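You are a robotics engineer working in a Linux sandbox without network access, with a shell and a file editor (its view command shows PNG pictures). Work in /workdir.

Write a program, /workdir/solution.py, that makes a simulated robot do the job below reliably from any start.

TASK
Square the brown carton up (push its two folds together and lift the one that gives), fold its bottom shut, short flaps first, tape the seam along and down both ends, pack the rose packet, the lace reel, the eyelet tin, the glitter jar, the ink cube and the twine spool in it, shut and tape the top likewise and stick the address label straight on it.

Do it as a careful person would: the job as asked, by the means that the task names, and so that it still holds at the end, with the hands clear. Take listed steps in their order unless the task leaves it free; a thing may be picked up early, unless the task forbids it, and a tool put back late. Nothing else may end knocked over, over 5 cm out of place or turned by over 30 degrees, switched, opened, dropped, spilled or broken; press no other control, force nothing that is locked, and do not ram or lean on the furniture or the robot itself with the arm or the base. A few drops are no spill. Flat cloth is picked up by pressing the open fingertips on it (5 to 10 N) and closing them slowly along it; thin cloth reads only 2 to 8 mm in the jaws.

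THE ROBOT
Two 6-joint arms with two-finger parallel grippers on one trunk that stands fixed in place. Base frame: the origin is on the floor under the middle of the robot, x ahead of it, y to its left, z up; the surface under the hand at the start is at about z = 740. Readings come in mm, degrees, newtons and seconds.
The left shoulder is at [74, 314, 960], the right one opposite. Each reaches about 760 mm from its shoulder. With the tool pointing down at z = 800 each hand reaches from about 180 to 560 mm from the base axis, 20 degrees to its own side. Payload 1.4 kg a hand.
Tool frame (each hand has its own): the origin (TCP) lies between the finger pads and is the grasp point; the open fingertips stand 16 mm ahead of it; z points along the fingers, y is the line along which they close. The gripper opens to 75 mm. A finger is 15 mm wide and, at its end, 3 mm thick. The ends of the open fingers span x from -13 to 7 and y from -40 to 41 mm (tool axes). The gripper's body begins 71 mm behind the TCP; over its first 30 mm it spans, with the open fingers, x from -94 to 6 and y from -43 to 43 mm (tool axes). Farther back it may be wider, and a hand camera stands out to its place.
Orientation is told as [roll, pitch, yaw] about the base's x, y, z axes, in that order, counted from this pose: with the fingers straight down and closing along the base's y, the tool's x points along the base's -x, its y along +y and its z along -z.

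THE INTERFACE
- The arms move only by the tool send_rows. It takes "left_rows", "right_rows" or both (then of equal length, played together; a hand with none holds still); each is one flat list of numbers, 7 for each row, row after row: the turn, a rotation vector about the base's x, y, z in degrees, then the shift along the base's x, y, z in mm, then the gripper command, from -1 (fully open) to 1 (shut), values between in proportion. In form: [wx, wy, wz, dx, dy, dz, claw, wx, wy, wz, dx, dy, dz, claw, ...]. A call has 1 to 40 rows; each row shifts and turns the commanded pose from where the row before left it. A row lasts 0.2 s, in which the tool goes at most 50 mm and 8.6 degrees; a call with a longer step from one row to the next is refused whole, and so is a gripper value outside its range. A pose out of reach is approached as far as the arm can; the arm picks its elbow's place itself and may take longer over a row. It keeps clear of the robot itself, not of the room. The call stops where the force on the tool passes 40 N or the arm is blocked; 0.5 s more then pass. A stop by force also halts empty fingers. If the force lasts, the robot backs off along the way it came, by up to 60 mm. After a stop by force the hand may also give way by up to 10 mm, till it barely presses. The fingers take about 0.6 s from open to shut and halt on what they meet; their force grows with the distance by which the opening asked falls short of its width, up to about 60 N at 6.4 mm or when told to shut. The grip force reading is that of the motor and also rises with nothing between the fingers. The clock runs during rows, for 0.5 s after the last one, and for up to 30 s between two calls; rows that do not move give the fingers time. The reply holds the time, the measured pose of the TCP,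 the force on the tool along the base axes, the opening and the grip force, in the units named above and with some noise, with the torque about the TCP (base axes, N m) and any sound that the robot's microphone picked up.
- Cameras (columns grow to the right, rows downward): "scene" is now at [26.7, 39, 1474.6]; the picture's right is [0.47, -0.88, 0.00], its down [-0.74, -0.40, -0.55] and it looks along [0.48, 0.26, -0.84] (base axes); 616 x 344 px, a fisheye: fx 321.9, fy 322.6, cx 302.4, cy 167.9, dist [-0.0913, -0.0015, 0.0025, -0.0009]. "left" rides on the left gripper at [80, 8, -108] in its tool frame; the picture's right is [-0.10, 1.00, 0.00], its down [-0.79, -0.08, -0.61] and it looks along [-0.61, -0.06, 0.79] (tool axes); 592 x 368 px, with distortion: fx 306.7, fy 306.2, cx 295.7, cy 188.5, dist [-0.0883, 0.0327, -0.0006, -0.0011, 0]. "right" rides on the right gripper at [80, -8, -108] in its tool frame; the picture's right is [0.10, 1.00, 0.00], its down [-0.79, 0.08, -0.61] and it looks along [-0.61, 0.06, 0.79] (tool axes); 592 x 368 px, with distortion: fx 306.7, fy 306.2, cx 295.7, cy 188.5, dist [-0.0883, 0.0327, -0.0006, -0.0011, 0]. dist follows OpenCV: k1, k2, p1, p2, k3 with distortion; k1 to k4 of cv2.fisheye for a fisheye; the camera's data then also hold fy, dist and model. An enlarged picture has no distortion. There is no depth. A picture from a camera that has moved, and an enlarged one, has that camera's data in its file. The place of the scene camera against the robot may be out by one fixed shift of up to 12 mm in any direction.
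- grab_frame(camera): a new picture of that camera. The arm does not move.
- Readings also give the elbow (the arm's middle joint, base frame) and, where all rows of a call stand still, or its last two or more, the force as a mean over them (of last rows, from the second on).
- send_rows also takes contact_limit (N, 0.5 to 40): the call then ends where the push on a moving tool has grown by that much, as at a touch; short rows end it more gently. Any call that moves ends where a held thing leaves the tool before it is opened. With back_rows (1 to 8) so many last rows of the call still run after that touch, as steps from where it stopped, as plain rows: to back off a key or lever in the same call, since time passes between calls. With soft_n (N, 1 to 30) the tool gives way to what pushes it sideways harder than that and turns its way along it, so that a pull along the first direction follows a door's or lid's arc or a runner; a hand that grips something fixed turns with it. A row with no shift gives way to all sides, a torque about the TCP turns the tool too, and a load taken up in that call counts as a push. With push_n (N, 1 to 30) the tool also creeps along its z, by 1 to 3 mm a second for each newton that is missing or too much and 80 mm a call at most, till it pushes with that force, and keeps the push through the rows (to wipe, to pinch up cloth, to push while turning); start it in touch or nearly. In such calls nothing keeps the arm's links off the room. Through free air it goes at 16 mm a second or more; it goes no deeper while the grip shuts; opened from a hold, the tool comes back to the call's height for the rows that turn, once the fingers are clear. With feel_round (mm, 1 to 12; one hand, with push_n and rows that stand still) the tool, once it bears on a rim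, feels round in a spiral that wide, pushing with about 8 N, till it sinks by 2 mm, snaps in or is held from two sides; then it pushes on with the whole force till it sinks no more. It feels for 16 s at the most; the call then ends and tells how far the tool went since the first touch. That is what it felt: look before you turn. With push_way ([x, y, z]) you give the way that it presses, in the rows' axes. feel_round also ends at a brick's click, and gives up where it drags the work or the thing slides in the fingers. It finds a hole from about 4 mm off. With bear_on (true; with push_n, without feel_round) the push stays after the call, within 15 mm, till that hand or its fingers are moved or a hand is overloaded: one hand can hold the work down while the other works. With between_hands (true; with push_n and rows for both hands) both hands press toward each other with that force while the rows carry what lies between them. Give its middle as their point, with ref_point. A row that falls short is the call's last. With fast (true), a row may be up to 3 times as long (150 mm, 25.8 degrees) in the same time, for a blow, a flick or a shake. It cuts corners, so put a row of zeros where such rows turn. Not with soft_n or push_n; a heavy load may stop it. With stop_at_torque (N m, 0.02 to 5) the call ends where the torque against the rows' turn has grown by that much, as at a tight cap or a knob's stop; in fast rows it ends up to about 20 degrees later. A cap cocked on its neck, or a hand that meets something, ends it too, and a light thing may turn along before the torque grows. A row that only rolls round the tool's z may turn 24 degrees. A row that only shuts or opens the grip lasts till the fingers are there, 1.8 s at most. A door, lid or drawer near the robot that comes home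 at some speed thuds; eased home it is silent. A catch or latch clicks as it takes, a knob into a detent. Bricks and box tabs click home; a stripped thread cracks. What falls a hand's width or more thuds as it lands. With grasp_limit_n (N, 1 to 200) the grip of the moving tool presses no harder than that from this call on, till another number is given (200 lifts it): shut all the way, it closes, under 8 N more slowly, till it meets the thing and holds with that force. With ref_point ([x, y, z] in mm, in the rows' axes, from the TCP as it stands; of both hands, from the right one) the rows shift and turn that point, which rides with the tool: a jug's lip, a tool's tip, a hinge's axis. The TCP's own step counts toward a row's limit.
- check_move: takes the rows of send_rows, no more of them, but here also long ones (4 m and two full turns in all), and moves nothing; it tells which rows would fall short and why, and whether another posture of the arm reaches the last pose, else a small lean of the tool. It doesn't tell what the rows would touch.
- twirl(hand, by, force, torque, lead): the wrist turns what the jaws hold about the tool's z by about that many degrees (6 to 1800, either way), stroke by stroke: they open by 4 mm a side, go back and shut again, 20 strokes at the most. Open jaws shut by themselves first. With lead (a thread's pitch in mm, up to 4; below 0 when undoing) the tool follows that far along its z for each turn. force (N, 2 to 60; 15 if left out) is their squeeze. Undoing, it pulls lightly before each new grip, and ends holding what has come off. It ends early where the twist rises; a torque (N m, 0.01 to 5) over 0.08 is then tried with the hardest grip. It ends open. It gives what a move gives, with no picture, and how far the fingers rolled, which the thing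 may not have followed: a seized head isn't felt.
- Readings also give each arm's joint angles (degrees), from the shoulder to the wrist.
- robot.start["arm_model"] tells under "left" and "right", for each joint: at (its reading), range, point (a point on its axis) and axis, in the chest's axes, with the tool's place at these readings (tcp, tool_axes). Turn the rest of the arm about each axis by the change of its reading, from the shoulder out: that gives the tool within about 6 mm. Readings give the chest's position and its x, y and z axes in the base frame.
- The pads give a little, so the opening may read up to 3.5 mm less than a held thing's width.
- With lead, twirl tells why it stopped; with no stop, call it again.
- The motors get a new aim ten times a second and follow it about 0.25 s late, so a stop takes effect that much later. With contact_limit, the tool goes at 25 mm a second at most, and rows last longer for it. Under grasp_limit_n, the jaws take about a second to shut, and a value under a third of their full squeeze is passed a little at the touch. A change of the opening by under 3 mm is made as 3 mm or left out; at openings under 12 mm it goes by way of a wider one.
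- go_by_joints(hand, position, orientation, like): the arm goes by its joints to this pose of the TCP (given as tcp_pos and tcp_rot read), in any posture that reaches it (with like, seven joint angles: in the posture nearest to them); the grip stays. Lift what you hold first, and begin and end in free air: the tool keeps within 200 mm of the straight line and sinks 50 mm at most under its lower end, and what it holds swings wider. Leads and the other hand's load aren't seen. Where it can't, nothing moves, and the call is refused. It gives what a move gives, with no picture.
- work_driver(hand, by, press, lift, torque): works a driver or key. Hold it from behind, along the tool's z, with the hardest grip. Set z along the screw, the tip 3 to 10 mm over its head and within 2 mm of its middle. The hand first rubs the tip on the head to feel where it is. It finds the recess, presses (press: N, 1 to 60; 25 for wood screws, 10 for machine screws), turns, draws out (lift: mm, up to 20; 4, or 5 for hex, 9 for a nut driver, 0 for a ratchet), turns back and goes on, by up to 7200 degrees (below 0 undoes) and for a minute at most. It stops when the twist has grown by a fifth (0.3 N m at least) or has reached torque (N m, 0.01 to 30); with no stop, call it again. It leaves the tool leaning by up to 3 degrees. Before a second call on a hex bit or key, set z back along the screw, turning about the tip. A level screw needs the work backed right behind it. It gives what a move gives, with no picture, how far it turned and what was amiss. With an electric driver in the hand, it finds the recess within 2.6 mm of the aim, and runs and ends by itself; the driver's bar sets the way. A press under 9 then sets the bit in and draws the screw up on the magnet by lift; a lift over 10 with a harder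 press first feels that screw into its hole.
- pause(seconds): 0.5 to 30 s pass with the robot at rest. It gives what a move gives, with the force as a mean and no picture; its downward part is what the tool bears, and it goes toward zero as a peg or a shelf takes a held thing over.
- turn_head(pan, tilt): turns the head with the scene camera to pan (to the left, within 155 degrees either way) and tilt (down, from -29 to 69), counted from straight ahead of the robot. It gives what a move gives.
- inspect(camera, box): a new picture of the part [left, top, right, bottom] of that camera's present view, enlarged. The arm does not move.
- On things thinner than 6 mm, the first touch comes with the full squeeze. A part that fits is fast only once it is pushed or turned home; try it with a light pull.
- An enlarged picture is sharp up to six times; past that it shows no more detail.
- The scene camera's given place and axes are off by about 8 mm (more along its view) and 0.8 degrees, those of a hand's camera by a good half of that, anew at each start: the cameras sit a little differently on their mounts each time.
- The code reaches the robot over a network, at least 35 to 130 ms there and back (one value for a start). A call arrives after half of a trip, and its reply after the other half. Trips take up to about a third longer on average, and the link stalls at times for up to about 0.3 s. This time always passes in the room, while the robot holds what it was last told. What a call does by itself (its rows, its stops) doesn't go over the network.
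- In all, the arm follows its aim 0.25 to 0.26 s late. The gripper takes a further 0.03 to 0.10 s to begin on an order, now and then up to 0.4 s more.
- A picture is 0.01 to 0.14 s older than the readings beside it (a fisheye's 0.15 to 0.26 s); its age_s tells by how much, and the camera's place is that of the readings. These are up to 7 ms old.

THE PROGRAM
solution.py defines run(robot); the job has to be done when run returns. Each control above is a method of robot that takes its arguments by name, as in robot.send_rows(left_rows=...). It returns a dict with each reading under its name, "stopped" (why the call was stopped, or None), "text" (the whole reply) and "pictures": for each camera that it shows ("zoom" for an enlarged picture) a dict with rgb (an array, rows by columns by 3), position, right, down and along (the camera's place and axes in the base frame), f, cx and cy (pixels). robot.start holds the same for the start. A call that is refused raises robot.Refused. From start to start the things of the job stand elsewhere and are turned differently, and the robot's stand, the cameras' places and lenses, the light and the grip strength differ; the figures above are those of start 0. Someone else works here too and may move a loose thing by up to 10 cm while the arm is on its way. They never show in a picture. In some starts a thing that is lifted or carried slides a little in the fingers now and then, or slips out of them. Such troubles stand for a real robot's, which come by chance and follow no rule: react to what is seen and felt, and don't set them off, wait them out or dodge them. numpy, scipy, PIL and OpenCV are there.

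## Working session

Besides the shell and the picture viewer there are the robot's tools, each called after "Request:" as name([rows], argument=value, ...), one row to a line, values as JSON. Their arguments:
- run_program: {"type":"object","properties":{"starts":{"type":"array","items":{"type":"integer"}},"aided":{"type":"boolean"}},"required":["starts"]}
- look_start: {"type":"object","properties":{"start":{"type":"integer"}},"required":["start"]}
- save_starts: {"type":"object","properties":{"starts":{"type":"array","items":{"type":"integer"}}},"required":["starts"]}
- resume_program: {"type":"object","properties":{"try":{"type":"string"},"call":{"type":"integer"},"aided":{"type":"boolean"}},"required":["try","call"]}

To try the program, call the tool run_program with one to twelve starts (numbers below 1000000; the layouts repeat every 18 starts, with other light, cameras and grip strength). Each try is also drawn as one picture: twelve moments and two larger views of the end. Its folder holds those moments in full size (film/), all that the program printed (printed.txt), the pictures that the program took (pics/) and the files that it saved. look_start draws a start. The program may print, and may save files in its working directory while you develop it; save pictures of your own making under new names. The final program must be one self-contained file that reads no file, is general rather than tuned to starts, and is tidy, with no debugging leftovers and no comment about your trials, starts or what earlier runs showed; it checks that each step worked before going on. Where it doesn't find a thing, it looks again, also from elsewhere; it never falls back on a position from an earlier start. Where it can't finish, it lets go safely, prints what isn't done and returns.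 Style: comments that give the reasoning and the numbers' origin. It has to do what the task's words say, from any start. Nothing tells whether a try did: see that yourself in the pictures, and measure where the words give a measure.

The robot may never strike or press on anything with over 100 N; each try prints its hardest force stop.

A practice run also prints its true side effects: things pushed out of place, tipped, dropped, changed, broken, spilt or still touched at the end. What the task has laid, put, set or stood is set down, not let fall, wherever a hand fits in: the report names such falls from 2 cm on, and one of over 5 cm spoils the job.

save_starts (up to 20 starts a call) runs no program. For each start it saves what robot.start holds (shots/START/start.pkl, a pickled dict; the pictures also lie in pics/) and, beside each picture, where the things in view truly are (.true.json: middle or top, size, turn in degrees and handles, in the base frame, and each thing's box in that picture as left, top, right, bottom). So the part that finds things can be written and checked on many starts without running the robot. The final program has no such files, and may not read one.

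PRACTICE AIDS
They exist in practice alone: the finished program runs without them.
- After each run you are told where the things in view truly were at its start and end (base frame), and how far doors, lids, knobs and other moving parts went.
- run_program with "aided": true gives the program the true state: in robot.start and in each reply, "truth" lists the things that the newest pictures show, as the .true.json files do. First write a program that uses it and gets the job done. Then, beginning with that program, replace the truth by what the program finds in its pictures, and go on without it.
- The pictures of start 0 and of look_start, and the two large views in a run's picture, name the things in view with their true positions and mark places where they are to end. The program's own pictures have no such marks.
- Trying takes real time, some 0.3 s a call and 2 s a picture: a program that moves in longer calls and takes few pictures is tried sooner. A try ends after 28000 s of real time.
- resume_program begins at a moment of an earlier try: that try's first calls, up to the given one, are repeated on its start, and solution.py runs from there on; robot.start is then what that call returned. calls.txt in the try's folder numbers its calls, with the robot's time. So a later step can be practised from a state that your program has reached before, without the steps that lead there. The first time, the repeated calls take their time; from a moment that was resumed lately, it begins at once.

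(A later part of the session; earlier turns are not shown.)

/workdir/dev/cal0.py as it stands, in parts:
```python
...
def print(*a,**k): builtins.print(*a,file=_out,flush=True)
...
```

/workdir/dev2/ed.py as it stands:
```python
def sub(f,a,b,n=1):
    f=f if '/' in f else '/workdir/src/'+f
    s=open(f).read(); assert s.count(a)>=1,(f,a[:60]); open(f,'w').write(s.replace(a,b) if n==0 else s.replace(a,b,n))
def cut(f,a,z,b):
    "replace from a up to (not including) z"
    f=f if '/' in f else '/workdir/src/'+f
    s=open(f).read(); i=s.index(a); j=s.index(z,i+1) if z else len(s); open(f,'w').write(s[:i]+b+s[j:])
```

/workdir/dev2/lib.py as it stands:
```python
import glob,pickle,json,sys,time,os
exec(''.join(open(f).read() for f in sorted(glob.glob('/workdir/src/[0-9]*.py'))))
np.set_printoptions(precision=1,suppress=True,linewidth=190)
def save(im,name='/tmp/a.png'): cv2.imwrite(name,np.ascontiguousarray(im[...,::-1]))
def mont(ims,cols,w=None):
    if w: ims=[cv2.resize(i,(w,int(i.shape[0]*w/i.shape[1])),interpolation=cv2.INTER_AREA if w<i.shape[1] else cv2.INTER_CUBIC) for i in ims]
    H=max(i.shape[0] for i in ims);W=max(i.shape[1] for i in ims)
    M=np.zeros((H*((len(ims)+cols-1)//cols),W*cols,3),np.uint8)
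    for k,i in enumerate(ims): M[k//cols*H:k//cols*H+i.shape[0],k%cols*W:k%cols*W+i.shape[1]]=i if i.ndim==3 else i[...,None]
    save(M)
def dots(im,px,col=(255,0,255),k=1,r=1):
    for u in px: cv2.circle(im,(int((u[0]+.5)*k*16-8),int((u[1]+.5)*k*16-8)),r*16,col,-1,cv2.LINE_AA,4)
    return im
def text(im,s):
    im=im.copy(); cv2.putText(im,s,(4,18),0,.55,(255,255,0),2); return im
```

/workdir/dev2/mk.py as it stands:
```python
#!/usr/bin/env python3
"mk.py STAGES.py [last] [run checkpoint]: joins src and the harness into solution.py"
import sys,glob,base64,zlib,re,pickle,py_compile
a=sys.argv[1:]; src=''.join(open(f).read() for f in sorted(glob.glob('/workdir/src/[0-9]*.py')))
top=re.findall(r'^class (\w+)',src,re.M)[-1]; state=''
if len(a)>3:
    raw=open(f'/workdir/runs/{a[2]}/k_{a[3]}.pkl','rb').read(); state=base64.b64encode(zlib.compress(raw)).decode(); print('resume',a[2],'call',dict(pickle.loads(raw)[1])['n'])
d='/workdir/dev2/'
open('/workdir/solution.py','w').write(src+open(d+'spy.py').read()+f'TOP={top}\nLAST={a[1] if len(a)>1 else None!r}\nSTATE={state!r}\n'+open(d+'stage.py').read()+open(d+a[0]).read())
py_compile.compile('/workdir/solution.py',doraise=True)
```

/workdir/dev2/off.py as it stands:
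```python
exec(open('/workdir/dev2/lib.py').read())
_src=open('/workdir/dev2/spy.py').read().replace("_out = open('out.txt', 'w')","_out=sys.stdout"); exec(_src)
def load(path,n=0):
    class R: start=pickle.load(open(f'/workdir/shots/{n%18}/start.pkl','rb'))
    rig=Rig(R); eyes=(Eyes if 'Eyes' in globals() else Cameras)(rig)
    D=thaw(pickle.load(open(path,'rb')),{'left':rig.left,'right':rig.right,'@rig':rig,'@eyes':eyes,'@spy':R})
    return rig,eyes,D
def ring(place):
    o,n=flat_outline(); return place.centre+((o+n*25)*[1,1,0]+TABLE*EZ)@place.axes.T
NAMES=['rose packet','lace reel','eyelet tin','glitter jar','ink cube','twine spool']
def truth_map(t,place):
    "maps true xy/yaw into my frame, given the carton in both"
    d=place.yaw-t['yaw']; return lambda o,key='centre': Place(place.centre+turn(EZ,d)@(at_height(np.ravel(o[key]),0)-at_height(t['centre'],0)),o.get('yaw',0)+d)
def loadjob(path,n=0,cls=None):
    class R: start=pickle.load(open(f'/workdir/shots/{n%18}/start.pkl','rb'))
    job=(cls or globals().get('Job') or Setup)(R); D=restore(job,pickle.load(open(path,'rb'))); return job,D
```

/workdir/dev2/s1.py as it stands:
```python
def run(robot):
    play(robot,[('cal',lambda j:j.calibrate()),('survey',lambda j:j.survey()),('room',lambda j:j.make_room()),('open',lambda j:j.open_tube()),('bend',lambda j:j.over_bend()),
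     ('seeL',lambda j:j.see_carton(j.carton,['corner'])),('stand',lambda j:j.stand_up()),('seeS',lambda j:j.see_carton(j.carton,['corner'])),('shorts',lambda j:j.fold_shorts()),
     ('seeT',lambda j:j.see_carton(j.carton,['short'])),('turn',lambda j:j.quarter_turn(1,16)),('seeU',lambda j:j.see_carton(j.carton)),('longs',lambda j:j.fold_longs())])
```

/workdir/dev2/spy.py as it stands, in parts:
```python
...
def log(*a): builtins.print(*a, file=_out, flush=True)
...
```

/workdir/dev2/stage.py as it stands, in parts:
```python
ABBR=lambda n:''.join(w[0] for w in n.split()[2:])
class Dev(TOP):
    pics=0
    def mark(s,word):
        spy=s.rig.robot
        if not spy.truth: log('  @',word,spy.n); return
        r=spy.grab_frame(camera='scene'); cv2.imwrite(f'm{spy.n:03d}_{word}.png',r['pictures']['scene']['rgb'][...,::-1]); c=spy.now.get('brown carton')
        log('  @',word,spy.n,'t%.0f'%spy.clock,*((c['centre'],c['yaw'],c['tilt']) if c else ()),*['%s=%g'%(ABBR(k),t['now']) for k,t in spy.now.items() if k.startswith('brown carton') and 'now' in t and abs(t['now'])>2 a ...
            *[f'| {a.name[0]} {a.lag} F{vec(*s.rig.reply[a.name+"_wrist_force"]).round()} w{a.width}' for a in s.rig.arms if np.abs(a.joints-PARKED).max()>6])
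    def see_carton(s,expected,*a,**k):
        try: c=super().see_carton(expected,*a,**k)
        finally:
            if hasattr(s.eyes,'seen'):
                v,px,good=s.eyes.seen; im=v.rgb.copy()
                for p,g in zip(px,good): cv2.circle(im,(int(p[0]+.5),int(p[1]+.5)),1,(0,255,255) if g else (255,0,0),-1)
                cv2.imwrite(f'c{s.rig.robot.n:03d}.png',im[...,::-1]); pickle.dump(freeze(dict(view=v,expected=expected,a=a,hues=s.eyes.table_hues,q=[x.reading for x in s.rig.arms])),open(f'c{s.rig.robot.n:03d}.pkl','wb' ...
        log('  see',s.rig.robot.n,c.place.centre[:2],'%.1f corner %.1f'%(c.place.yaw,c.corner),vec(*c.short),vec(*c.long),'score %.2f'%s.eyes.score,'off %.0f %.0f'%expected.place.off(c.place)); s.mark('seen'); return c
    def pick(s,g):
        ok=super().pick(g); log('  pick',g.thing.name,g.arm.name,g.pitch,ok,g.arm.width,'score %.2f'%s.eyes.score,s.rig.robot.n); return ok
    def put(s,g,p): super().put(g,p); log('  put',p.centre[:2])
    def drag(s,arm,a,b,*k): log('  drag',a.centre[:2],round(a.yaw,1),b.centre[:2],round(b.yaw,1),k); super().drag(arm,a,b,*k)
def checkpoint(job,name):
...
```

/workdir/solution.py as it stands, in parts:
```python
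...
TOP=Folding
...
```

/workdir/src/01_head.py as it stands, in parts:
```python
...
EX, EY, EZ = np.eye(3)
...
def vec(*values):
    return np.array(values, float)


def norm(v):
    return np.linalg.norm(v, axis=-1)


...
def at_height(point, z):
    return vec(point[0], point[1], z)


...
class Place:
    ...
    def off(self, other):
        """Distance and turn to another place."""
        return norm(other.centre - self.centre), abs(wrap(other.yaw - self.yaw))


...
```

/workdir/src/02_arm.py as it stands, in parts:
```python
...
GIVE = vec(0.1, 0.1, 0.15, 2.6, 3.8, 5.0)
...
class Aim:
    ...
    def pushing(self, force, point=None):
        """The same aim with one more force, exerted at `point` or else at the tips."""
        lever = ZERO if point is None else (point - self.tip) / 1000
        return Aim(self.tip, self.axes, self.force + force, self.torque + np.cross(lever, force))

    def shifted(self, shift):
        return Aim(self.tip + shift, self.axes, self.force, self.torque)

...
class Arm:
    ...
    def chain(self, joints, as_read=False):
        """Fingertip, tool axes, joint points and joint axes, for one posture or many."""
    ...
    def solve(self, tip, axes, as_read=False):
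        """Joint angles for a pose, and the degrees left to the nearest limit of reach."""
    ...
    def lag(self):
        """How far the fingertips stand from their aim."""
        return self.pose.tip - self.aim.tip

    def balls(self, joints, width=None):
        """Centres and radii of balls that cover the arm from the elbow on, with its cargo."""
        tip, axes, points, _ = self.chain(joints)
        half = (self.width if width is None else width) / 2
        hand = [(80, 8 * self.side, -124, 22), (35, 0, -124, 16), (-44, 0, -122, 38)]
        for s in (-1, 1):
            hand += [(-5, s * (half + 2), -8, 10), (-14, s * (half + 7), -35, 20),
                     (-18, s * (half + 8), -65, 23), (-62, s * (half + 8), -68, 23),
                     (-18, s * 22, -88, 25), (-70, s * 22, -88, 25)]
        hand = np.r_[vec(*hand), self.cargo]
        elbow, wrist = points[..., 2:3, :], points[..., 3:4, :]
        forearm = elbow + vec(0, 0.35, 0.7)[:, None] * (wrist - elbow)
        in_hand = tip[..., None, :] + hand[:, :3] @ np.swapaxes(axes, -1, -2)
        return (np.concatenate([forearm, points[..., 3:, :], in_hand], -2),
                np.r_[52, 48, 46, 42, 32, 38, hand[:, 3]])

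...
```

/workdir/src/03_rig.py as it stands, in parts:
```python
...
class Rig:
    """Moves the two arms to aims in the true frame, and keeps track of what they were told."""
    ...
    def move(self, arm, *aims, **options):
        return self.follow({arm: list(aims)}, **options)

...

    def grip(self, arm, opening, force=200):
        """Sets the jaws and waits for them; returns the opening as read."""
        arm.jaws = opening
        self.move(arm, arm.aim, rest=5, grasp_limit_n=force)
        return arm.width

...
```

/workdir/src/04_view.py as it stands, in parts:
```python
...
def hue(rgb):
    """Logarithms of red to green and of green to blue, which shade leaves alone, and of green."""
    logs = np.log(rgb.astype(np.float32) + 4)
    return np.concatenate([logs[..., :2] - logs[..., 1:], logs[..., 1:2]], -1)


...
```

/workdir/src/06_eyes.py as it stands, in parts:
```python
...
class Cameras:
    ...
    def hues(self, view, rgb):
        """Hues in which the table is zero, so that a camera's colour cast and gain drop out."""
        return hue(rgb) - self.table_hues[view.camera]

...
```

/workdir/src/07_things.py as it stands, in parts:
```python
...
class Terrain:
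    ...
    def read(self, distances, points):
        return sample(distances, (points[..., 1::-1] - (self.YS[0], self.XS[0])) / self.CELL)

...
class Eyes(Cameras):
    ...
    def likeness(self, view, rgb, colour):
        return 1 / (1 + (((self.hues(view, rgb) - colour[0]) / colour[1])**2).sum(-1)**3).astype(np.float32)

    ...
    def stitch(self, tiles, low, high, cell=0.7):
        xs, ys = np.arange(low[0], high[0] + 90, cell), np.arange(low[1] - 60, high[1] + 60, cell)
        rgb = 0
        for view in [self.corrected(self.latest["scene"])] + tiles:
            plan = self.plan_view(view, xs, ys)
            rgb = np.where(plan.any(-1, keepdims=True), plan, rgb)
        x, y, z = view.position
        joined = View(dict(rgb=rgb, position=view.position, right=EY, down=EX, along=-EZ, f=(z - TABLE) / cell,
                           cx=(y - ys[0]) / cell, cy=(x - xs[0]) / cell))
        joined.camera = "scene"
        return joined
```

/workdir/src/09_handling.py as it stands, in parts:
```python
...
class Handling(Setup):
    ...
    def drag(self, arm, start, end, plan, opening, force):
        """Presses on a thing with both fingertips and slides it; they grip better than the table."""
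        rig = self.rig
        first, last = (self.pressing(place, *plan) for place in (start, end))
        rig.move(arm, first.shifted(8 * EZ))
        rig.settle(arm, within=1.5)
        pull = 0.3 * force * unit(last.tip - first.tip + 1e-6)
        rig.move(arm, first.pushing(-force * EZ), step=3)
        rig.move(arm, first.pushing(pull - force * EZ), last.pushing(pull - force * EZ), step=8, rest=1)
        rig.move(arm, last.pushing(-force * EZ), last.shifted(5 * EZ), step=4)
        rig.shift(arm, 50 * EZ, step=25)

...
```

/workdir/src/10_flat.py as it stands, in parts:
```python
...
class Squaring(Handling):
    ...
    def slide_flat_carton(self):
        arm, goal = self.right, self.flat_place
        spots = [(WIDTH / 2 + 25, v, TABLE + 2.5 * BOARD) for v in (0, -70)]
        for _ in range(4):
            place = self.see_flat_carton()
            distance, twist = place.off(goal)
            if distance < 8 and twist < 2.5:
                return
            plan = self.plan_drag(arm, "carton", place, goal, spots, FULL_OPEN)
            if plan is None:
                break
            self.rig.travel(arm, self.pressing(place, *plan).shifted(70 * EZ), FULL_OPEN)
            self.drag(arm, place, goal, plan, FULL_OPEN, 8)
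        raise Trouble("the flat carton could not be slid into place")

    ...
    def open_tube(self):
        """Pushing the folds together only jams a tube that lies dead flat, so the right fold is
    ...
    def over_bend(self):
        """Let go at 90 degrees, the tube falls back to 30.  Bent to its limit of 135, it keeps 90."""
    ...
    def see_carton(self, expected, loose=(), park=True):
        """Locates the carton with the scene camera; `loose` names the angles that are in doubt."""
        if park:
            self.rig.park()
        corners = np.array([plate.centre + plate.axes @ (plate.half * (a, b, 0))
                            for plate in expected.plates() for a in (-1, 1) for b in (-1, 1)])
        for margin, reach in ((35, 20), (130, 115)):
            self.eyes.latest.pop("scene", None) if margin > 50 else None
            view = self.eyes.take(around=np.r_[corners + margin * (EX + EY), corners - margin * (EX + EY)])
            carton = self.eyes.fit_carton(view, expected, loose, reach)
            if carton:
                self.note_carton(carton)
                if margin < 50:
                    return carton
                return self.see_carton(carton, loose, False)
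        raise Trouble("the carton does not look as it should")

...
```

View /workdir/runs/055_start4/film.png

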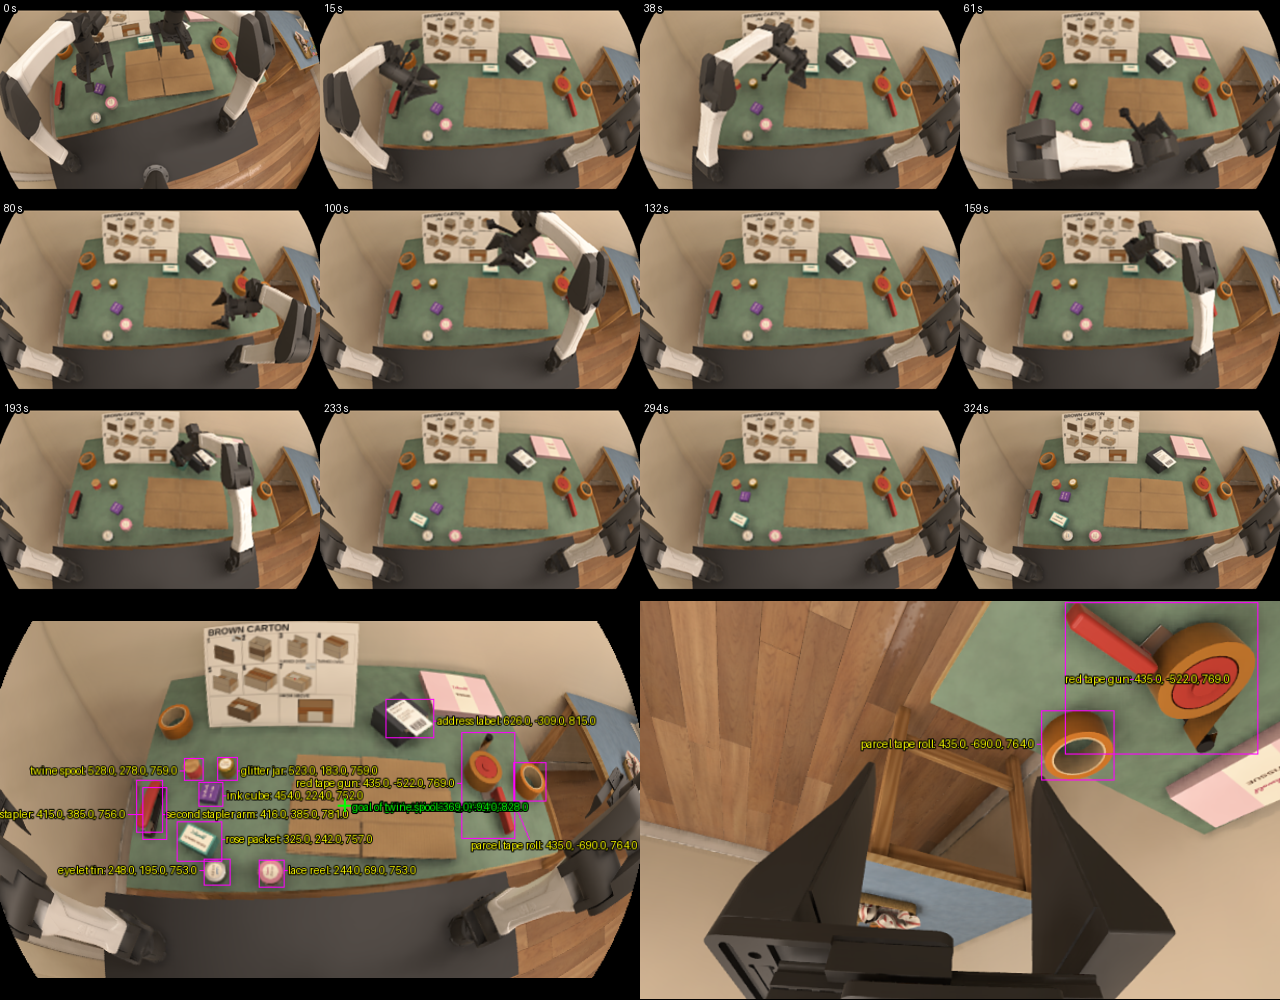

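```bash
cd /workdir; ls runs/055_start4/pics | grep png | sed -n '40,70p' | tr '\n' ' '; cat > /tmp/v.py <<'E'
exec(open('/workdir/dev2/lib.py').read())
import sys
fs=sys.argv[3:]
mont([text(cv2.imread(f)[...,::-1],os.path.basename(f)) for f in fs],int(sys.argv[1]),int(sys.argv[2]))
E
cp /tmp/v.py dev2/v.py; cd runs/055_start4/pics; python3 /workdir/dev2/v.py 3 500 $(ls *_right.png | tail -3) 132_left.png 134_zoom.png 136_left.png
```

```text
092_zoom.png 093_zoom.png 094_zoom.png 095_zoom.png 096_zoom.png 098_zoom.png 101_right.png 110_zoom.png 113_right.png 127_right.png 129_zoom.png 132_left.png 134_zoom.png 136_left.png 139_zoom.png 141_left.png 143_zoom.png 146_left.png 148_zoom.png 150_left.png 163_left.png 165_zoom.png 167_left.png 170_zoom.png 172_left.png 174_zoom.png 176_left.png 179_zoom.png 181_left.png 183_zoom.png 184_scene.png 
```

View /tmp/a.png

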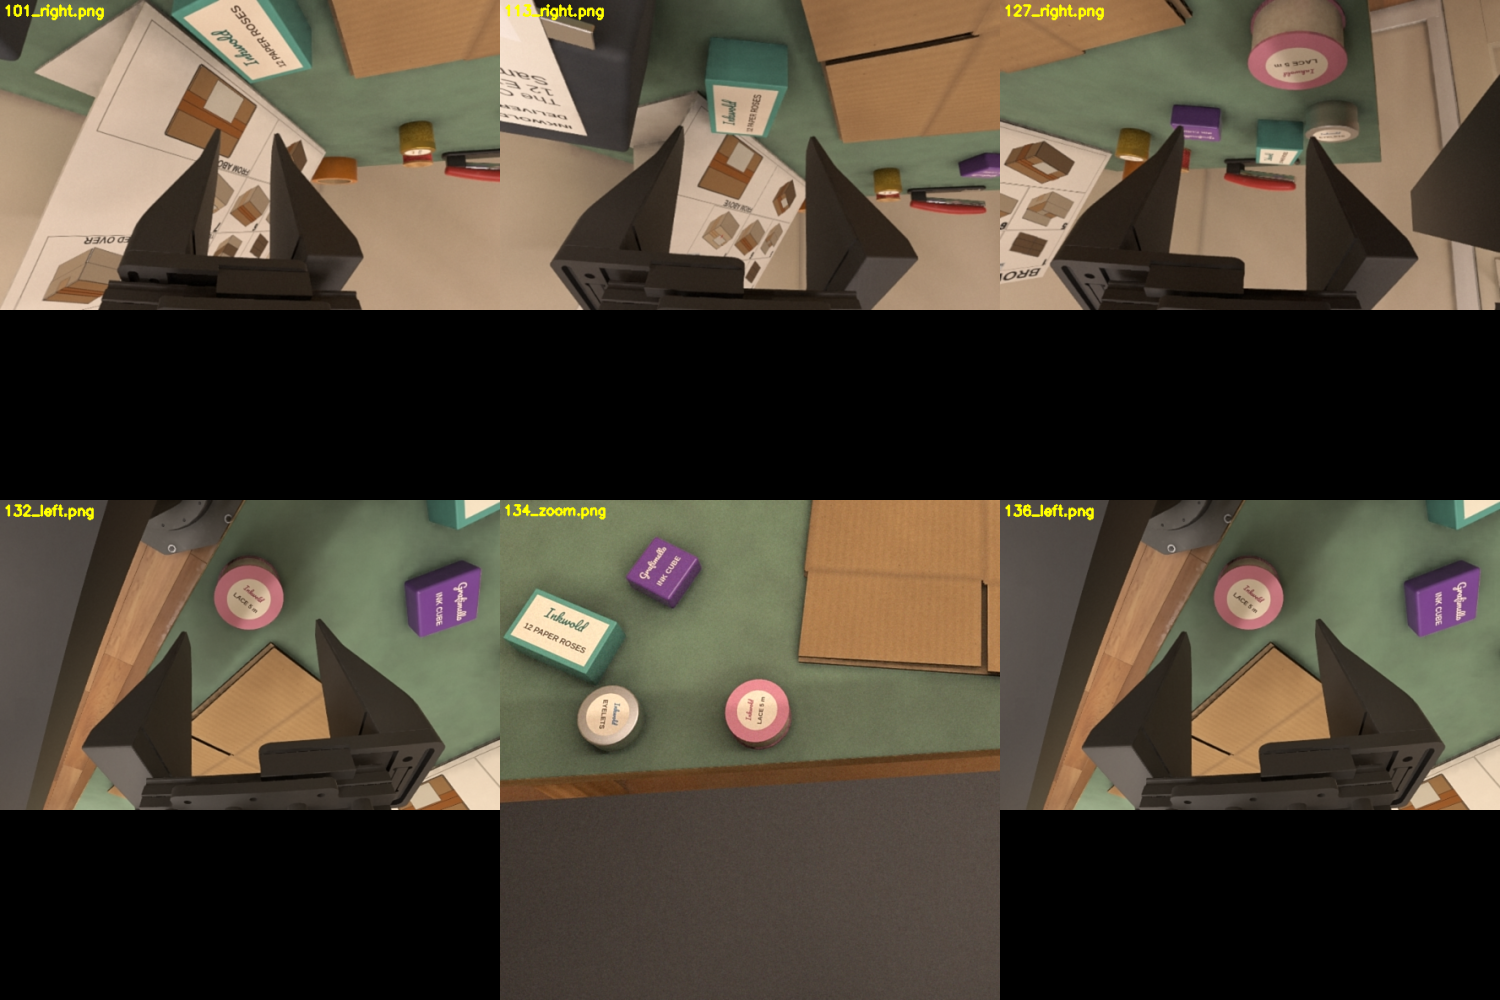

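```bash
cd /workdir/dev2; cat > /tmp/h.py <<'E'
exec(open('/workdir/dev2/off.py').read())
job,D=loadjob('/workdir/runs/055_start4/k_fail.pkl',4,Folding)
print(job.eyes.table_hues)
np.set_printoptions(precision=2)
for f,cam,pts in (('132_left','left',[(295,100),(280,110),(262,115),(295,148),(420,100),(530,110),(330,260)]),('127_right','right',[(345,60),(310,70),(200,60)]),('134_zoom','scene',[])):
    im=cv2.imread(f'/workdir/runs/055_start4/pics/{f}.png')[...,::-1]
    for x,y in pts: print(f,(x,y),im[y,x],hue(im[y-1:y+2,x-1:x+2].mean((0,1)))-job.eyes.table_hues[cam])
E
python3 /tmp/h.py; cat ../runs/055_start4/pics/132_left.json | head -c 900
```

```text
{'scene': array([-0.1,  0.3,  4.9], dtype=float32), 'left': array([-0.1,  0.2,  4.9], dtype=float32), 'right': array([-0.1,  0.2,  4.8], dtype=float32)}
132_left (295, 100) [183 157 130] [ 0.25 -0.05  0.2 ]
132_left (280, 110) [171 148 122] [ 0.24 -0.03  0.11]
132_left (262, 115) [163  96 100] [ 0.61 -0.27 -0.27]
132_left (295, 148) [196 118 125] [ 0.59 -0.28 -0.06]
132_left (420, 100) [117 132 102] [-0.02  0.02  0.04]
132_left (530, 110) [125  69 141] [ 0.66 -0.91 -0.58]
132_left (330, 260) [185 140  92] [0.37 0.18 0.1 ]
127_right (345, 60) [165 141 116] [ 0.23 -0.04  0.19]
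127_right (310, 70) [183 107 115] [ 0.6  -0.3  -0.07]
127_right (200, 60) [106 115  91] [-0.    0.01  0.  ]
{"position": [208.5, 144.2, 950.7], "right": [0.8592, 0.5109, -0.0271], "down": [0.4236, -0.6806, 0.5978], "along": [0.287, -0.5251, -0.8012], "f": 306.7, "cx": 295.7, "cy": 188.5, "fy": 306.2, "dist": [-0.0883, 0.0327, -0.0006, -0.0011, 0], "model": "radial", "age_s": 0.022}
```

```bash
cd /workdir/dev2; cat > /tmp/e.py <<'E'
exec(open('/workdir/dev2/ed.py').read())
sub('07_things.py','''        return 1 / (1 + (((self.hues(view, rgb) - colour[0]) / colour[1])**2).sum(-1)**3).astype(np.float32)''',
'''        spread = colour[1] * ((1.25, 1.25, 2.2) if view.arm else 1)         # a hand shades what it looks at
        return 1 / (1 + (((self.hues(view, rgb) - colour[0]) / spread)**2).sum(-1)**3).astype(np.float32)''')
sub('07_things.py','''        joined.camera = "scene"''','''        joined.camera, joined.arm = "scene", None''')
sub('02_arm.py','''    def balls(self, joints, width=None):''','''    def compliance(self):
        """Millimetres that the fingertips yield to a newton, as a matrix."""
        tip, _, points, pivots = self.chain(self.joints)
        levers = np.cross(pivots, tip - points)
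        return levers.T @ (levers * np.radians(GIVE)[:, None]) / 1000

    def balls(self, joints, width=None):''')
sub('03_rig.py','''    def grip(self, arm, opening, force=200):''','''    def push_home(self, arm, most, within=2):
        """A hand that slides a load stays behind its aim: adds level force, up to `most`, till it is there."""
        for _ in range(5):
            if norm(arm.lag[:2]) < within or norm(arm.aim.force[:2]) > most:
                return
            missing = at_height(np.linalg.solve(arm.compliance()[:2, :2], -arm.lag[:2]), 0)
            self.move(arm, arm.aim.pushing(missing * min(1, 3 / norm(missing))), rest=1)

    def grip(self, arm, opening, force=200):''')
sub('09_handling.py','''        rig.move(arm, last.pushing(-force * EZ), last.shifted(5 * EZ), step=4)''','''        rig.push_home(arm, force)
        rig.move(arm, last.pushing(-force * EZ), last.shifted(5 * EZ), step=4)''')
sub('/workdir/dev2/stage.py','''class Dev(TOP):
    pics=0''','''_follow=Rig.follow
def follow(s,paths,**k):
    try: return _follow(s,paths,**k)
    finally:
        if VERBOSE[0]: log('    f',s.robot.n,*[f'{a.name[0]} {a.aim.tip} F{a.aim.force} lag{a.lag} read{vec(*s.reply[a.name+"_wrist_force"]).round()} w{a.width}' for a in paths],*s.sounds[follow.n:]); follow.n=len(s.sounds)
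follow.n=0; Rig.follow=follow; VERBOSE=[False]
def loud(f):
    def g(j):
        VERBOSE[0]=True
        try: f(j)
        finally: VERBOSE[0]=False
    return g
class Dev(TOP):
    pics=0''')
sub('/workdir/dev2/stage.py','''round(b.yaw,1),k); super().drag(arm,a,b,*k)''','''round(b.yaw,1),k); loud(lambda j:TOP.drag(s,arm,a,b,*k))(s)''')
sub('/workdir/dev2/s1.py',"('open',lambda j:j.open_tube()),('bend',lambda j:j.over_bend())","('open',loud(lambda j:j.open_tube())),('bend',loud(lambda j:j.over_bend()))")
sub('10_flat.py','''            if distance < 8 and twist < 2.5:''','''            if distance < 10 and twist < 3:''')
sub('10_flat.py','''for v in (0, -70)]''','''for v in (-70, 0)]''')
E
python3 /tmp/e.py; ./mk.py s1.py longs 055_start0 survey
```

```text
resume 055_start0 call 78
```

Request:
resume_program(try="055_start0", call=78, aided=true)

```text
start 0: the program ran to its end; ended at 196 s after 27 calls; force stops 0; side effects: none; picture: runs/056_start0/film.png
truly, at the start (base frame, mm): brown carton middle [405.0, 35.0, 742.0], turned -90.0 degrees; rose packet middle [387.0, 220.0, 757.0], turned 75.0 degrees; brown carton inside top [360.0, 35.0, 828.0], turned -90.0 degrees; lace reel middle [267.0, 219.0, 753.0], turned 16.0 degrees; eyelet tin middle [332.0, 386.0, 753.0], turned 11.0 degrees; glitter jar middle [620.0, 325.0, 759.0], turned 45.0 degrees; ink cube middle [603.0, 218.0, 752.0], turned 109.0 degrees; twine spool middle [607.0, 117.0, 759.0], turned -140.0 degrees; address label middle [640.0, -180.0, 815.0], turned -90.0 degrees; brown carton back bottom flap middle [311.0, -135.0, 752.0], turned to 0.0 degrees (shut 90.0, open 0.0); brown carton front bottom flap middle [311.0, 35.0, 742.0], turned to 0.0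 degrees (shut 90.0, open 0.0); brown carton left bottom flap middle [315.0, 70.0, 749.0], turned to 0.0 degrees (shut 90.0, open 0.0); brown carton back wall middle [405.0, -135.0, 752.0], turned to 178.0 degrees (shut 90.0, open 0.0); brown carton left wall middle [405.0, 70.0, 749.0], turned to 2.0 degrees (shut 90.0, open 0.0); brown carton back top flap middle [499.0, -135.0, 752.0], turned to 0.0 degrees (shut 90.0, open 0.0); second stapler arm middle [417.0, 485.0, 781.0], turned to -0.0 degrees (shut 0.0, open 9.0)
truly, at the end (base frame, mm): brown carton middle [405.0, 35.0, 742.0], turned -90.0 degrees; rose packet middle [351.0, 282.0, 757.0], turned -3.0 degrees; brown carton inside top [360.0, 35.0, 828.0], turned -90.0 degrees; lace reel middle [267.0, 219.0, 753.0], turned 16.0 degrees; eyelet tin middle [332.0, 386.0, 753.0], turned 11.0 degrees; glitter jar middle [620.0, 325.0, 759.0], turned 45.0 degrees; ink cube middle [603.0, 218.0, 752.0], turned 109.0 degrees; twine spool middle [495.0, 204.0, 759.0], turned -133.0 degrees; address label middle [640.0, -180.0, 815.0], turned -90.0 degrees; second stapler arm middle [417.0, 485.0, 781.0], turned to -0.0 degrees (shut 0.0, open 9.0); parcel tape roll middle [435.0, -590.0, 764.0], turned -90.0 degrees; stapler middle [415.0, 485.0, 756.0], turned -5.0 degrees; red tape gun middle [419.0, -416.0, 769.0], turned 10.0 degrees
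truly, parts that move: brown carton back bottom flap turns from 90 (shut) to 0 (open) degrees: 0 at the start, 0 to 0 on the way, 0 at the end; brown carton front bottom flap turns from 90 (shut) to 0 (open) degrees: 0 at the start, 0 to 0 on the way, 0 at the end; brown carton left bottom flap turns from 90 (shut) to 0 (open) degrees: 0 at the start, 0 to 0 on the way, 0 at the end; brown carton back wall turns from 90 (shut) to 0 (open) degrees: 178 at the start, 178 to 178 on the way, 178 at the end; brown carton left wall turns from 90 (shut) to 0 (open) degrees: 2 at the start, 2 to 2 on the way, 2 at the end; brown carton back top flap turns from 90 (shut) to 0 (open) degrees: 0 at the start, 0 to 0 on the way, 0 at the end; second stapler arm turns from 0 (shut) to 9 (open) degrees: -0 at the start, -0 to -0 on the way, -0 at the end; brown carton front top flap turns from 90 (shut) to 0 (open) degrees: 0 at the start, 0 to 0 on the way, 0 at the end
```

```bash
cd /workdir; cat runs/056_start0/out.txt
```

```text
  pick twine spool left 30 True 45.2 score 0.81 86
  put [497. 200.]
  pick rose packet left 0 True 50.8 score 0.76 98
  put [353. 280.]
Traceback (most recent call last):
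  File "solution.py", line 1858, in play
    f(job); checkpoint(job,name)
    ~^^^^^
  File "solution.py", line 1863, in <lambda>
    play(robot,[('cal',lambda j:j.calibrate()),('survey',lambda j:j.survey()),('room',lambda j:j.make_room()),('open',loud(lambda j:j.open_tube())),('bend',loud(lambda j:j.over_bend())),
                                                                                               ~~~~~~~~~~~^^
  File "solution.py", line 1504, in make_room
    self.slide_flat_carton()
    ~~~~~~~~~~~~~~~~~~~~~~^^
  File "solution.py", line 1529, in slide_flat_carton
    place = self.see_flat_carton()
  File "solution.py", line 1513, in see_flat_carton
    eyes.latest.pop("scene")
    ~~~~~~~~~~~~~~~^^^^^^^^^
KeyError: 'scene'

  @ fail 105 t196 [405.0, 35.0, 742.0] -90.0 0
== fail call 105 t196
real 66
```

```bash
cd /workdir/dev2; cat > /tmp/e.py <<'E'
exec(open('/workdir/dev2/ed.py').read())
sub('10_flat.py','''        eyes.latest.pop("scene")
''','')
sub('10_flat.py','''            self.eyes.latest.pop("scene", None) if margin > 50 else None
''','')
E
python3 /tmp/e.py; ./mk.py s1.py longs 055_start0 survey
```

```text
resume 055_start0 call 78
```

Request:
resume_program(try="055_start0", call=78, aided=true)

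```text
start 0: the program ran to its end; ended at 366 s after 107 calls; force stops 0; side effects: none; picture: runs/057_start0/film.png
truly, at the start (base frame, mm): brown carton middle [405.0, 35.0, 742.0], turned -90.0 degrees; rose packet middle [387.0, 220.0, 757.0], turned 75.0 degrees; brown carton inside top [360.0, 35.0, 828.0], turned -90.0 degrees; lace reel middle [267.0, 219.0, 753.0], turned 16.0 degrees; eyelet tin middle [332.0, 386.0, 753.0], turned 11.0 degrees; glitter jar middle [620.0, 325.0, 759.0], turned 45.0 degrees; ink cube middle [603.0, 218.0, 752.0], turned 109.0 degrees; twine spool middle [607.0, 117.0, 759.0], turned -140.0 degrees; address label middle [640.0, -180.0, 815.0], turned -90.0 degrees; brown carton back bottom flap middle [311.0, -135.0, 752.0], turned to 0.0 degrees (shut 90.0, open 0.0); brown carton front bottom flap middle [311.0, 35.0, 742.0], turned to 0.0 degrees (shut 90.0, open 0.0); brown carton left bottom flap middle [315.0, 70.0, 749.0], turned to 0.0 degrees (shut 90.0, open 0.0); brown carton back wall middle [405.0, -135.0, 752.0], turned to 178.0 degrees (shut 90.0, open 0.0); brown carton left wall middle [405.0, 70.0, 749.0], turned to 2.0 degrees (shut 90.0, open 0.0); brown carton back top flap middle [499.0, -135.0, 752.0], turned to 0.0 degrees (shut 90.0, open 0.0); second stapler arm middle [417.0, 485.0, 781.0], turned to -0.0 degrees (shut 0.0, open 9.0)
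truly, at the end (base frame, mm): brown carton middle [407.0, 0.0, 742.0], turned -90.0 degrees; rose packet middle [352.0, 282.0, 757.0], turned -3.0 degrees; brown carton inside top [362.0, 0.0, 828.0], turned -90.0 degrees; lace reel middle [267.0, 219.0, 753.0], turned 16.0 degrees; eyelet tin middle [332.0, 386.0, 753.0], turned 11.0 degrees; glitter jar middle [620.0, 325.0, 759.0], turned 45.0 degrees; ink cube middle [603.0, 218.0, 752.0], turned 109.0 degrees; twine spool middle [494.0, 168.0, 763.0], turned -137.0 degrees; address label middle [640.0, -180.0, 815.0], turned -90.0 degrees; second stapler arm middle [417.0, 485.0, 781.0], turned to -0.0 degrees (shut 0.0, open 9.0); parcel tape roll middle [435.0, -590.0, 764.0], turned -90.0 degrees; red tape gun middle [419.0, -416.0, 769.0], turned 10.0 degrees; stapler middle [415.0, 485.0, 756.0], turned -5.0 degrees
truly, parts that move: brown carton back bottom flap turns from 90 (shut) to 0 (open) degrees: 0 at the start, -0.4 to 0.5 on the way, -0.4 at the end; brown carton front bottom flap turns from 90 (shut) to 0 (open) degrees: 0 at the start, 0 to 0.1 on the way, 0 at the end; brown carton left bottom flap turns from 90 (shut) to 0 (open) degrees: 0 at the start, 0 to 0.1 on the way, 0.1 at the end; brown carton back wall turns from 90 (shut) to 0 (open) degrees: 178 at the start, 178 to 178 on the way, 178 at the end; brown carton left wall turns from 90 (shut) to 0 (open) degrees: 2 at the start, 2 to 2 on the way, 2 at the end; brown carton back top flap turns from 90 (shut) to 0 (open) degrees: 0 at the start, 0 to 0.3 on the way, 0.3 at the end; second stapler arm turns from 0 (shut) to 9 (open) degrees: -0 at the start, -0 to -0 on the way, -0 at the end; brown carton left top flap turns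 from 90 (shut) to 0 (open) degrees: 0 at the start, 0 to 0.1 on the way, 0.1 at the end
```

```bash
cd /workdir; cat runs/057_start0/out.txt
```

```text
  pick twine spool left 30 True 45.2 score 0.81 85
  put [497. 200.]
  pick rose packet left 0 True 50.8 score 0.76 96
  put [353. 280.]
  drag [403.5  31. ] -90.7 [390.  30.] -90.0 (((110.0, -70, 748.75), np.float64(134.79988213091104), 20), 75.0, 8)
    f 106 r [336.3 -74.3 758.8] F[0. 0. 0.] lag[-1.4 -0.2 -0.7] read[-0. -1.  1.] w75.0
    f 107 r [336.3 -74.3 758.8] F[0. 0. 0.] lag[-0.9 -0.6 -0.4] read[-1.  0. -1.] w75.0
    f 108 r [336.3 -74.3 750.8] F[ 0.  0. -8.] lag[-0.7 -1.   3.9] read[-4. -3. 23.] w75.0
    f 109 r [324.  -76.  750.8] F[-2.4 -0.3 -8. ] lag[10.9  3.1  5.2] read[ 5. -4. 17.] w74.5
    f 110 r [324.  -76.  750.8] F[-5.3 -0.8 -8. ] lag[9.4 3.1 4.9] read[ 6. -4. 17.] w74.5
    f 111 r [324.  -76.  750.8] F[-8.3 -1.4 -8. ] lag[8.2 2.2 4.2] read[ 6. -3. 16.] w74.5
    f 112 r [324.  -76.  755.8] F[0. 0. 0.] lag[3.9 1.3 1. ] read[ 0. -1. -2.] w75.0
    f 113 r [324.  -76.  805.8] F[0. 0. 0.] lag[ 0.5 -0.9 -2.6] read[-0. -1. -1.] w75.0
  drag [402.1  31.5] -90.9 [390.  30.] -90.0 (((110.0, -70, 748.75), np.float64(135.00759023334402), 20), 75.0, 8)
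    f 118 r [334.4 -73.5 758.8] F[0. 0. 0.] lag[ 0.2 -1.2  0.8] read[-1. -0.  2.] w75.0
    f 119 r [334.4 -73.5 750.8] F[ 0.  0. -8.] lag[-0.5 -1.5  4. ] read[-2. -1. 24.] w75.0
    f 120 r [324.  -76.  750.8] F[-2.3 -0.6 -8. ] lag[9.2 3.1 4.9] read[ 3. -4. 19.] w74.5
    f 121 r [324.  -76.  750.8] F[-5.2 -1.2 -8. ] lag[7.8 1.9 4.2] read[ 6. -5. 20.] w74.5
    f 122 r [324.  -76.  750.8] F[-7.6 -1.4 -8. ] lag[7.3 1.9 3.9] read[ 6. -4. 22.] w74.2
    f 123 r [324.  -76.  750.8] F[-9.9 -1.7 -8. ] lag[6.9 2.5 3.9] read[ 5. -4. 20.] w74.5
    f 124 r [324.  -76.  755.8] F[0. 0. 0.] lag[5.5 2.6 0.3] read[2. 1. 3.] w75.0
    f 125 r [324.  -76.  805.8] F[0. 0. 0.] lag[ 0.7 -0.9 -1.8] read[-1.  0. -2.] w75.0
  drag [400.4  32.6] -90.9 [390.  30.] -90.0 (((110.0, -70, 748.75), np.float64(135.10741770448118), 20), 75.0, 8)
    f 130 r [332.8 -72.3 758.8] F[0. 0. 0.] lag[-1.7  0.1 -1.6] read[ 0. -1.  2.] w75.0
    f 131 r [332.8 -72.3 758.8] F[0. 0. 0.] lag[-0.1  0.2 -1.3] read[-2. -1.  1.] w75.0
    f 132 r [332.8 -72.3 750.8] F[ 0.  0. -8.] lag[-0.7 -0.2  3.9] read[-4. -4. 21.] w75.0
    f 133 r [324.  -76.  750.8] F[-2.2 -0.9 -8. ] lag[7.6 5.  5. ] read[ 2. -0. 16.] w75.0
    f 134 r [324.  -76.  750.8] F[-4.4 -2.3 -8. ] lag[7.5 4.5 5.1] read[ 2.  1. 16.] w75.0
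    f 135 r [324.  -76.  750.8] F[-6.7 -3.5 -8. ] lag[7.  3.6 4.7] read[ 2.  1. 17.] w75.0
    f 136 r [324.  -76.  750.8] F[-8.7 -4.4 -8. ] lag[6.3 3.6 4.2] read[ 3.  2. 15.] w75.0
    f 137 r [324.  -76.  755.8] F[0. 0. 0.] lag[2.8 1.  0.8] read[-2. -1. -1.] w75.0
    f 138 r [324.  -76.  805.8] F[0. 0. 0.] lag[ 0.2 -0.3  0.5] read[ 0. -1. -2.] w75.0
== room call 141 t264
    f 143 r [ 378.3 -240.6  768.9] F[0. 0. 0.] lag[-0.3  1.9  0.8] read[-2. -0.  2.] w75.0
    f 144 r [ 378.3 -240.6  761.9] F[ 0.  0. -5.] lag[-0.1  0.7  2.5] read[ 1. -1. 10.] w74.5
    f 145 r [ 378.3 -240.6  768.4] F[0. 0. 0.] lag[-1.3  0.1 -1.9] read[-0. -1. -1.] w75.0
    f 147 l [284.1   1.9 771.5] F[0. 0. 0.] lag[-0.5 -1.1  0.9] read[0. 0. 1.] w74.8
    f 148 l [284.1   1.9 771.5] F[0. 0. 0.] lag[-0.8  0.  -1.1] read[-0. -1.  1.] w74.8
    f 149 l [284.1   1.9 771.5] F[0. 0. 0.] lag[ 0.6  0.3 -0.8] read[-0.  2. -0.] w74.8
    f 150 l [284.1   1.9 771.5] F[0. 0. 0.] lag[-0.4 -0.8 -0.5] read[ 0. -1. -1.] w74.8
    f 151 l [284.1   1.9 771.5] F[0. 0. 0.] lag[-0.1 -0.2 -0.8] read[0. 2. 0.] w74.8
    f 152 l [301.1   1.7 771.5] F[0. 0. 0.] lag[-0.2  1.6  0.8] read[-1.  1.  1.] w74.8
    f 153 l [302.1   1.7 768. ] F[  0.   0. -14.] lag[-5.4 -0.8 -2.7] read[-2. -1. 13.] w74.0
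    f 154 r [ 378.3 -235.6  766.4] F[0. 0. 0.] lag[-0.8 -1.  -0.2] read[ 1. -0.  2.] w75.0
    f 155 r [ 378.3 -235.6  766.4] F[0. 0. 0.] lag[-0.8  0.9 -0.4] read[ 1. -1.  0.] w75.0
    f 156 r [ 378.3 -235.6  766.4] F[0. 0. 0.] lag[ 0.7  0.4 -0.1] read[-2.  0.  1.] w75.0
    f 157 r [ 378.3 -235.6  766.4] F[0. 0. 0.] lag[1.2 0.1 0.2] read[-3.  1.  1.] w75.0
    f 158 r [ 378.3 -235.6  766.4] F[0. 0. 0.] lag[ 0.9  0.1 -0.4] read[-2.  2.  0.] w75.0
    f 159 r [ 378.6 -209.3  810.9] F[0. 0. 0.] lag[-0.9 -0.5 -2. ] read[ 1. -0. -2.] w75.0
    f 160 r [ 378.5 -216.8  818.3] F[0. 0. 0.] lag[-0.5 -0.4  0.3] read[-2.  2.  0.] w75.0
  @ primed 161 t299 [405.0, 50.0, 742.0] -91.0 0 | l [-5.4 -0.8 -2.7] F[-3. -0. 12.] w74.2 | r [-0.5 -0.4  0.3] F[-2.  2.  0.] w75.0
    f 162 l [292.1   1.8 782. ] F[0. 0. 0.] lag[ 0.  -1.3 -1.6] read[ 0. -1. -2.] w74.8
    f 163 l [286.1   1.8 854. ] F[0. 0. 0.] lag[-0.1  0.5 -0.5] read[ 1. -0. -1.] w74.8
    f 165 l [390.7 170.7 744. ] F[0. 0. 0.] lag[-0.3  0.5 -0.2] read[ 0. -1.  2.] w0.0
    f 166 l [390.6 158.7 741. ] F[ 0.  0. -7.] lag[-2.4  0.5  0.7] read[-2.  3. 10.] w0.0
  @ stop 167 t313 [405.0, 44.0, 742.0] -90.0 0 | l [-2.4  0.5  0.7] F[-2.  3. 10.] w0.0 | r [-0.3 -0.5  0.3] F[-0.  2.  0.] w75.0
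    f 168 r [ 379.5 -128.2  913. ] F[0. 0. 0.] lag[-2.6 -1.2 -1. ] read[ 0. -1. -0.] w75.0
    f 169 r [380.4 -43.2 935.7] F[0. 0. 0.] lag[-1.2 -0.6  0.1] read[-2. -0.  0.] w75.0 l [390.6 156.7 746. ] F[0. 0. 0.] lag[-0.6 -0.7 -0.2] read[-2. -1.  1.] w0.0
  @ square 170 t322 [405.0, 39.0, 743.0] -90.0 0 | l [-0.6 -0.7 -0.2] F[-2. -1.  1.] w0.0 | r [-1.2 -0.6  0.1] F[-2. -0.  0.] w75.0
== open call 170 t322
    f 171 r [390.3 -55.4 884.8] F[0. 0. 0.] lag[-2.  -1.4  1.4] read[3. 2. 1.] w75.0 l [389.6  68.7 746. ] F[0. 0. 0.] lag[15.3 -4.3 10. ] read[-2.  6. 13.] w0.0
  @ bent 172 t330 [407.0, 1.0, 742.0] -90.0 0 | l [15.3 -4.3 10. ] F[-2.  6. 13.] w0.0 | r [-2.  -1.4  1.4] F[3. 2. 1.] w75.0
    f 173 l [389.9  98.7 754. ] F[0. 0. 0.] lag[-1.  -2.   3.6] read[-0.  0.  1.] w0.0
    f 174 l [391.9 282.7 920. ] F[0. 0. 0.] lag[-2.4 -3.1 -1.3] read[ 4.  1. -1.] w0.0
    f 175 r [390.3 -55.9 862.2] F[  0.   0. -10.] lag[ 1.3 -5.9 -4.7] read[-2. -1. -0.] w75.0
  @ held 177 t350 [407.0, 0.0, 742.0] -90.0 0 | l [-2.9 -2.8 -1.1] F[ 1. -0. -1.] w0.0 | r [ 1.4 -5.7 -4.8] F[-2. -1.  0.] w75.0
    f 178 r [390.3 -56.1 914.6] F[0. 0. 0.] lag[-0.6 -0.6 -1.4] read[-4. -1. -2.] w75.0
    f 179 r [390.1 -71.1 944.6] F[0. 0. 0.] lag[-1.1 -1.4 -1.2] read[-2. -0. -2.] w75.0
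    f 180 r [ 388.7 -201.1  944.6] F[0. 0. 0.] lag[-3.7 -1.7  0.1] read[4. 1. 2.] w75.0
== bend call 180 t357
Traceback (most recent call last):
  File "solution.py", line 1856, in play
    f(job); checkpoint(job,name)
    ~^^^^^
  File "solution.py", line 1862, in <lambda>
    ('seeL',lambda j:j.see_carton(j.carton,['corner'])),('stand',lambda j:j.stand_up()),('seeS',lambda j:j.see_carton(j.carton,['corner'])),('shorts',lambda j:j.fold_shorts()),
                     ~~~~~~~~~~~~^^^^^^^^^^^^^^^^^^^^^
  File "solution.py", line 1834, in see_carton
    try: c=super().see_carton(expected,*a,**k)
           ~~~~~~~~~~~~~~~~~~^^^^^^^^^^^^^^^^^
  File "solution.py", line 1626, in see_carton
    raise Trouble("the carton does not look as it should")
<run_path>.Trouble: the carton does not look as it should

  @ fail 185 t364 [407.0, 0.0, 742.0] -90.0 0
== fail call 185 t364
real 268
```

```bash
cd /workdir/runs/057_start0; python3 ../../dev2/v.py 2 800 m161* m167* m170* m172*; grep -n "pin\b\|pin(" ../../dev/e*.py | head -20; ls ../../dev
```

```text
../../dev/e9.py:9:    b.tby('left',[18,0,0],step=3); b.st('b',['left']); pin=(b.tip('left')-o)*[1,1,0]+[2,0,743.5]+o
../../dev/e9.py:10:    lgo(b,{'left':loaded('left',pin,R,A(0,0,-14),-1)},step=3); b.st('c',['left']); print(b.tip('left')-o)
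../../dev/e9.py:17:    b.tgo('left',pin+[0,0,4],R,step=3); b.st('i',SIDE,True)
ba0.py
ba1.py
ba2.py
ba3.py
base.py
bodyfit.py
cal0.py
cal1.py
cal2.py
e1.py
e10.py
e11.py
e12.py
e13.py
e14.py
e15.py
e16.py
e17.py
e18.py
e19.py
e2.py
e20.py
e21.py
e22.py
e23.py
e24.py
e25.py
e26.py
e27.py
e28.py
e29.py
e3.py
e4.py
e5.py
e6.py
e7.py
e8.py
e9.py
last.sh
mk.sh
mont.py
```

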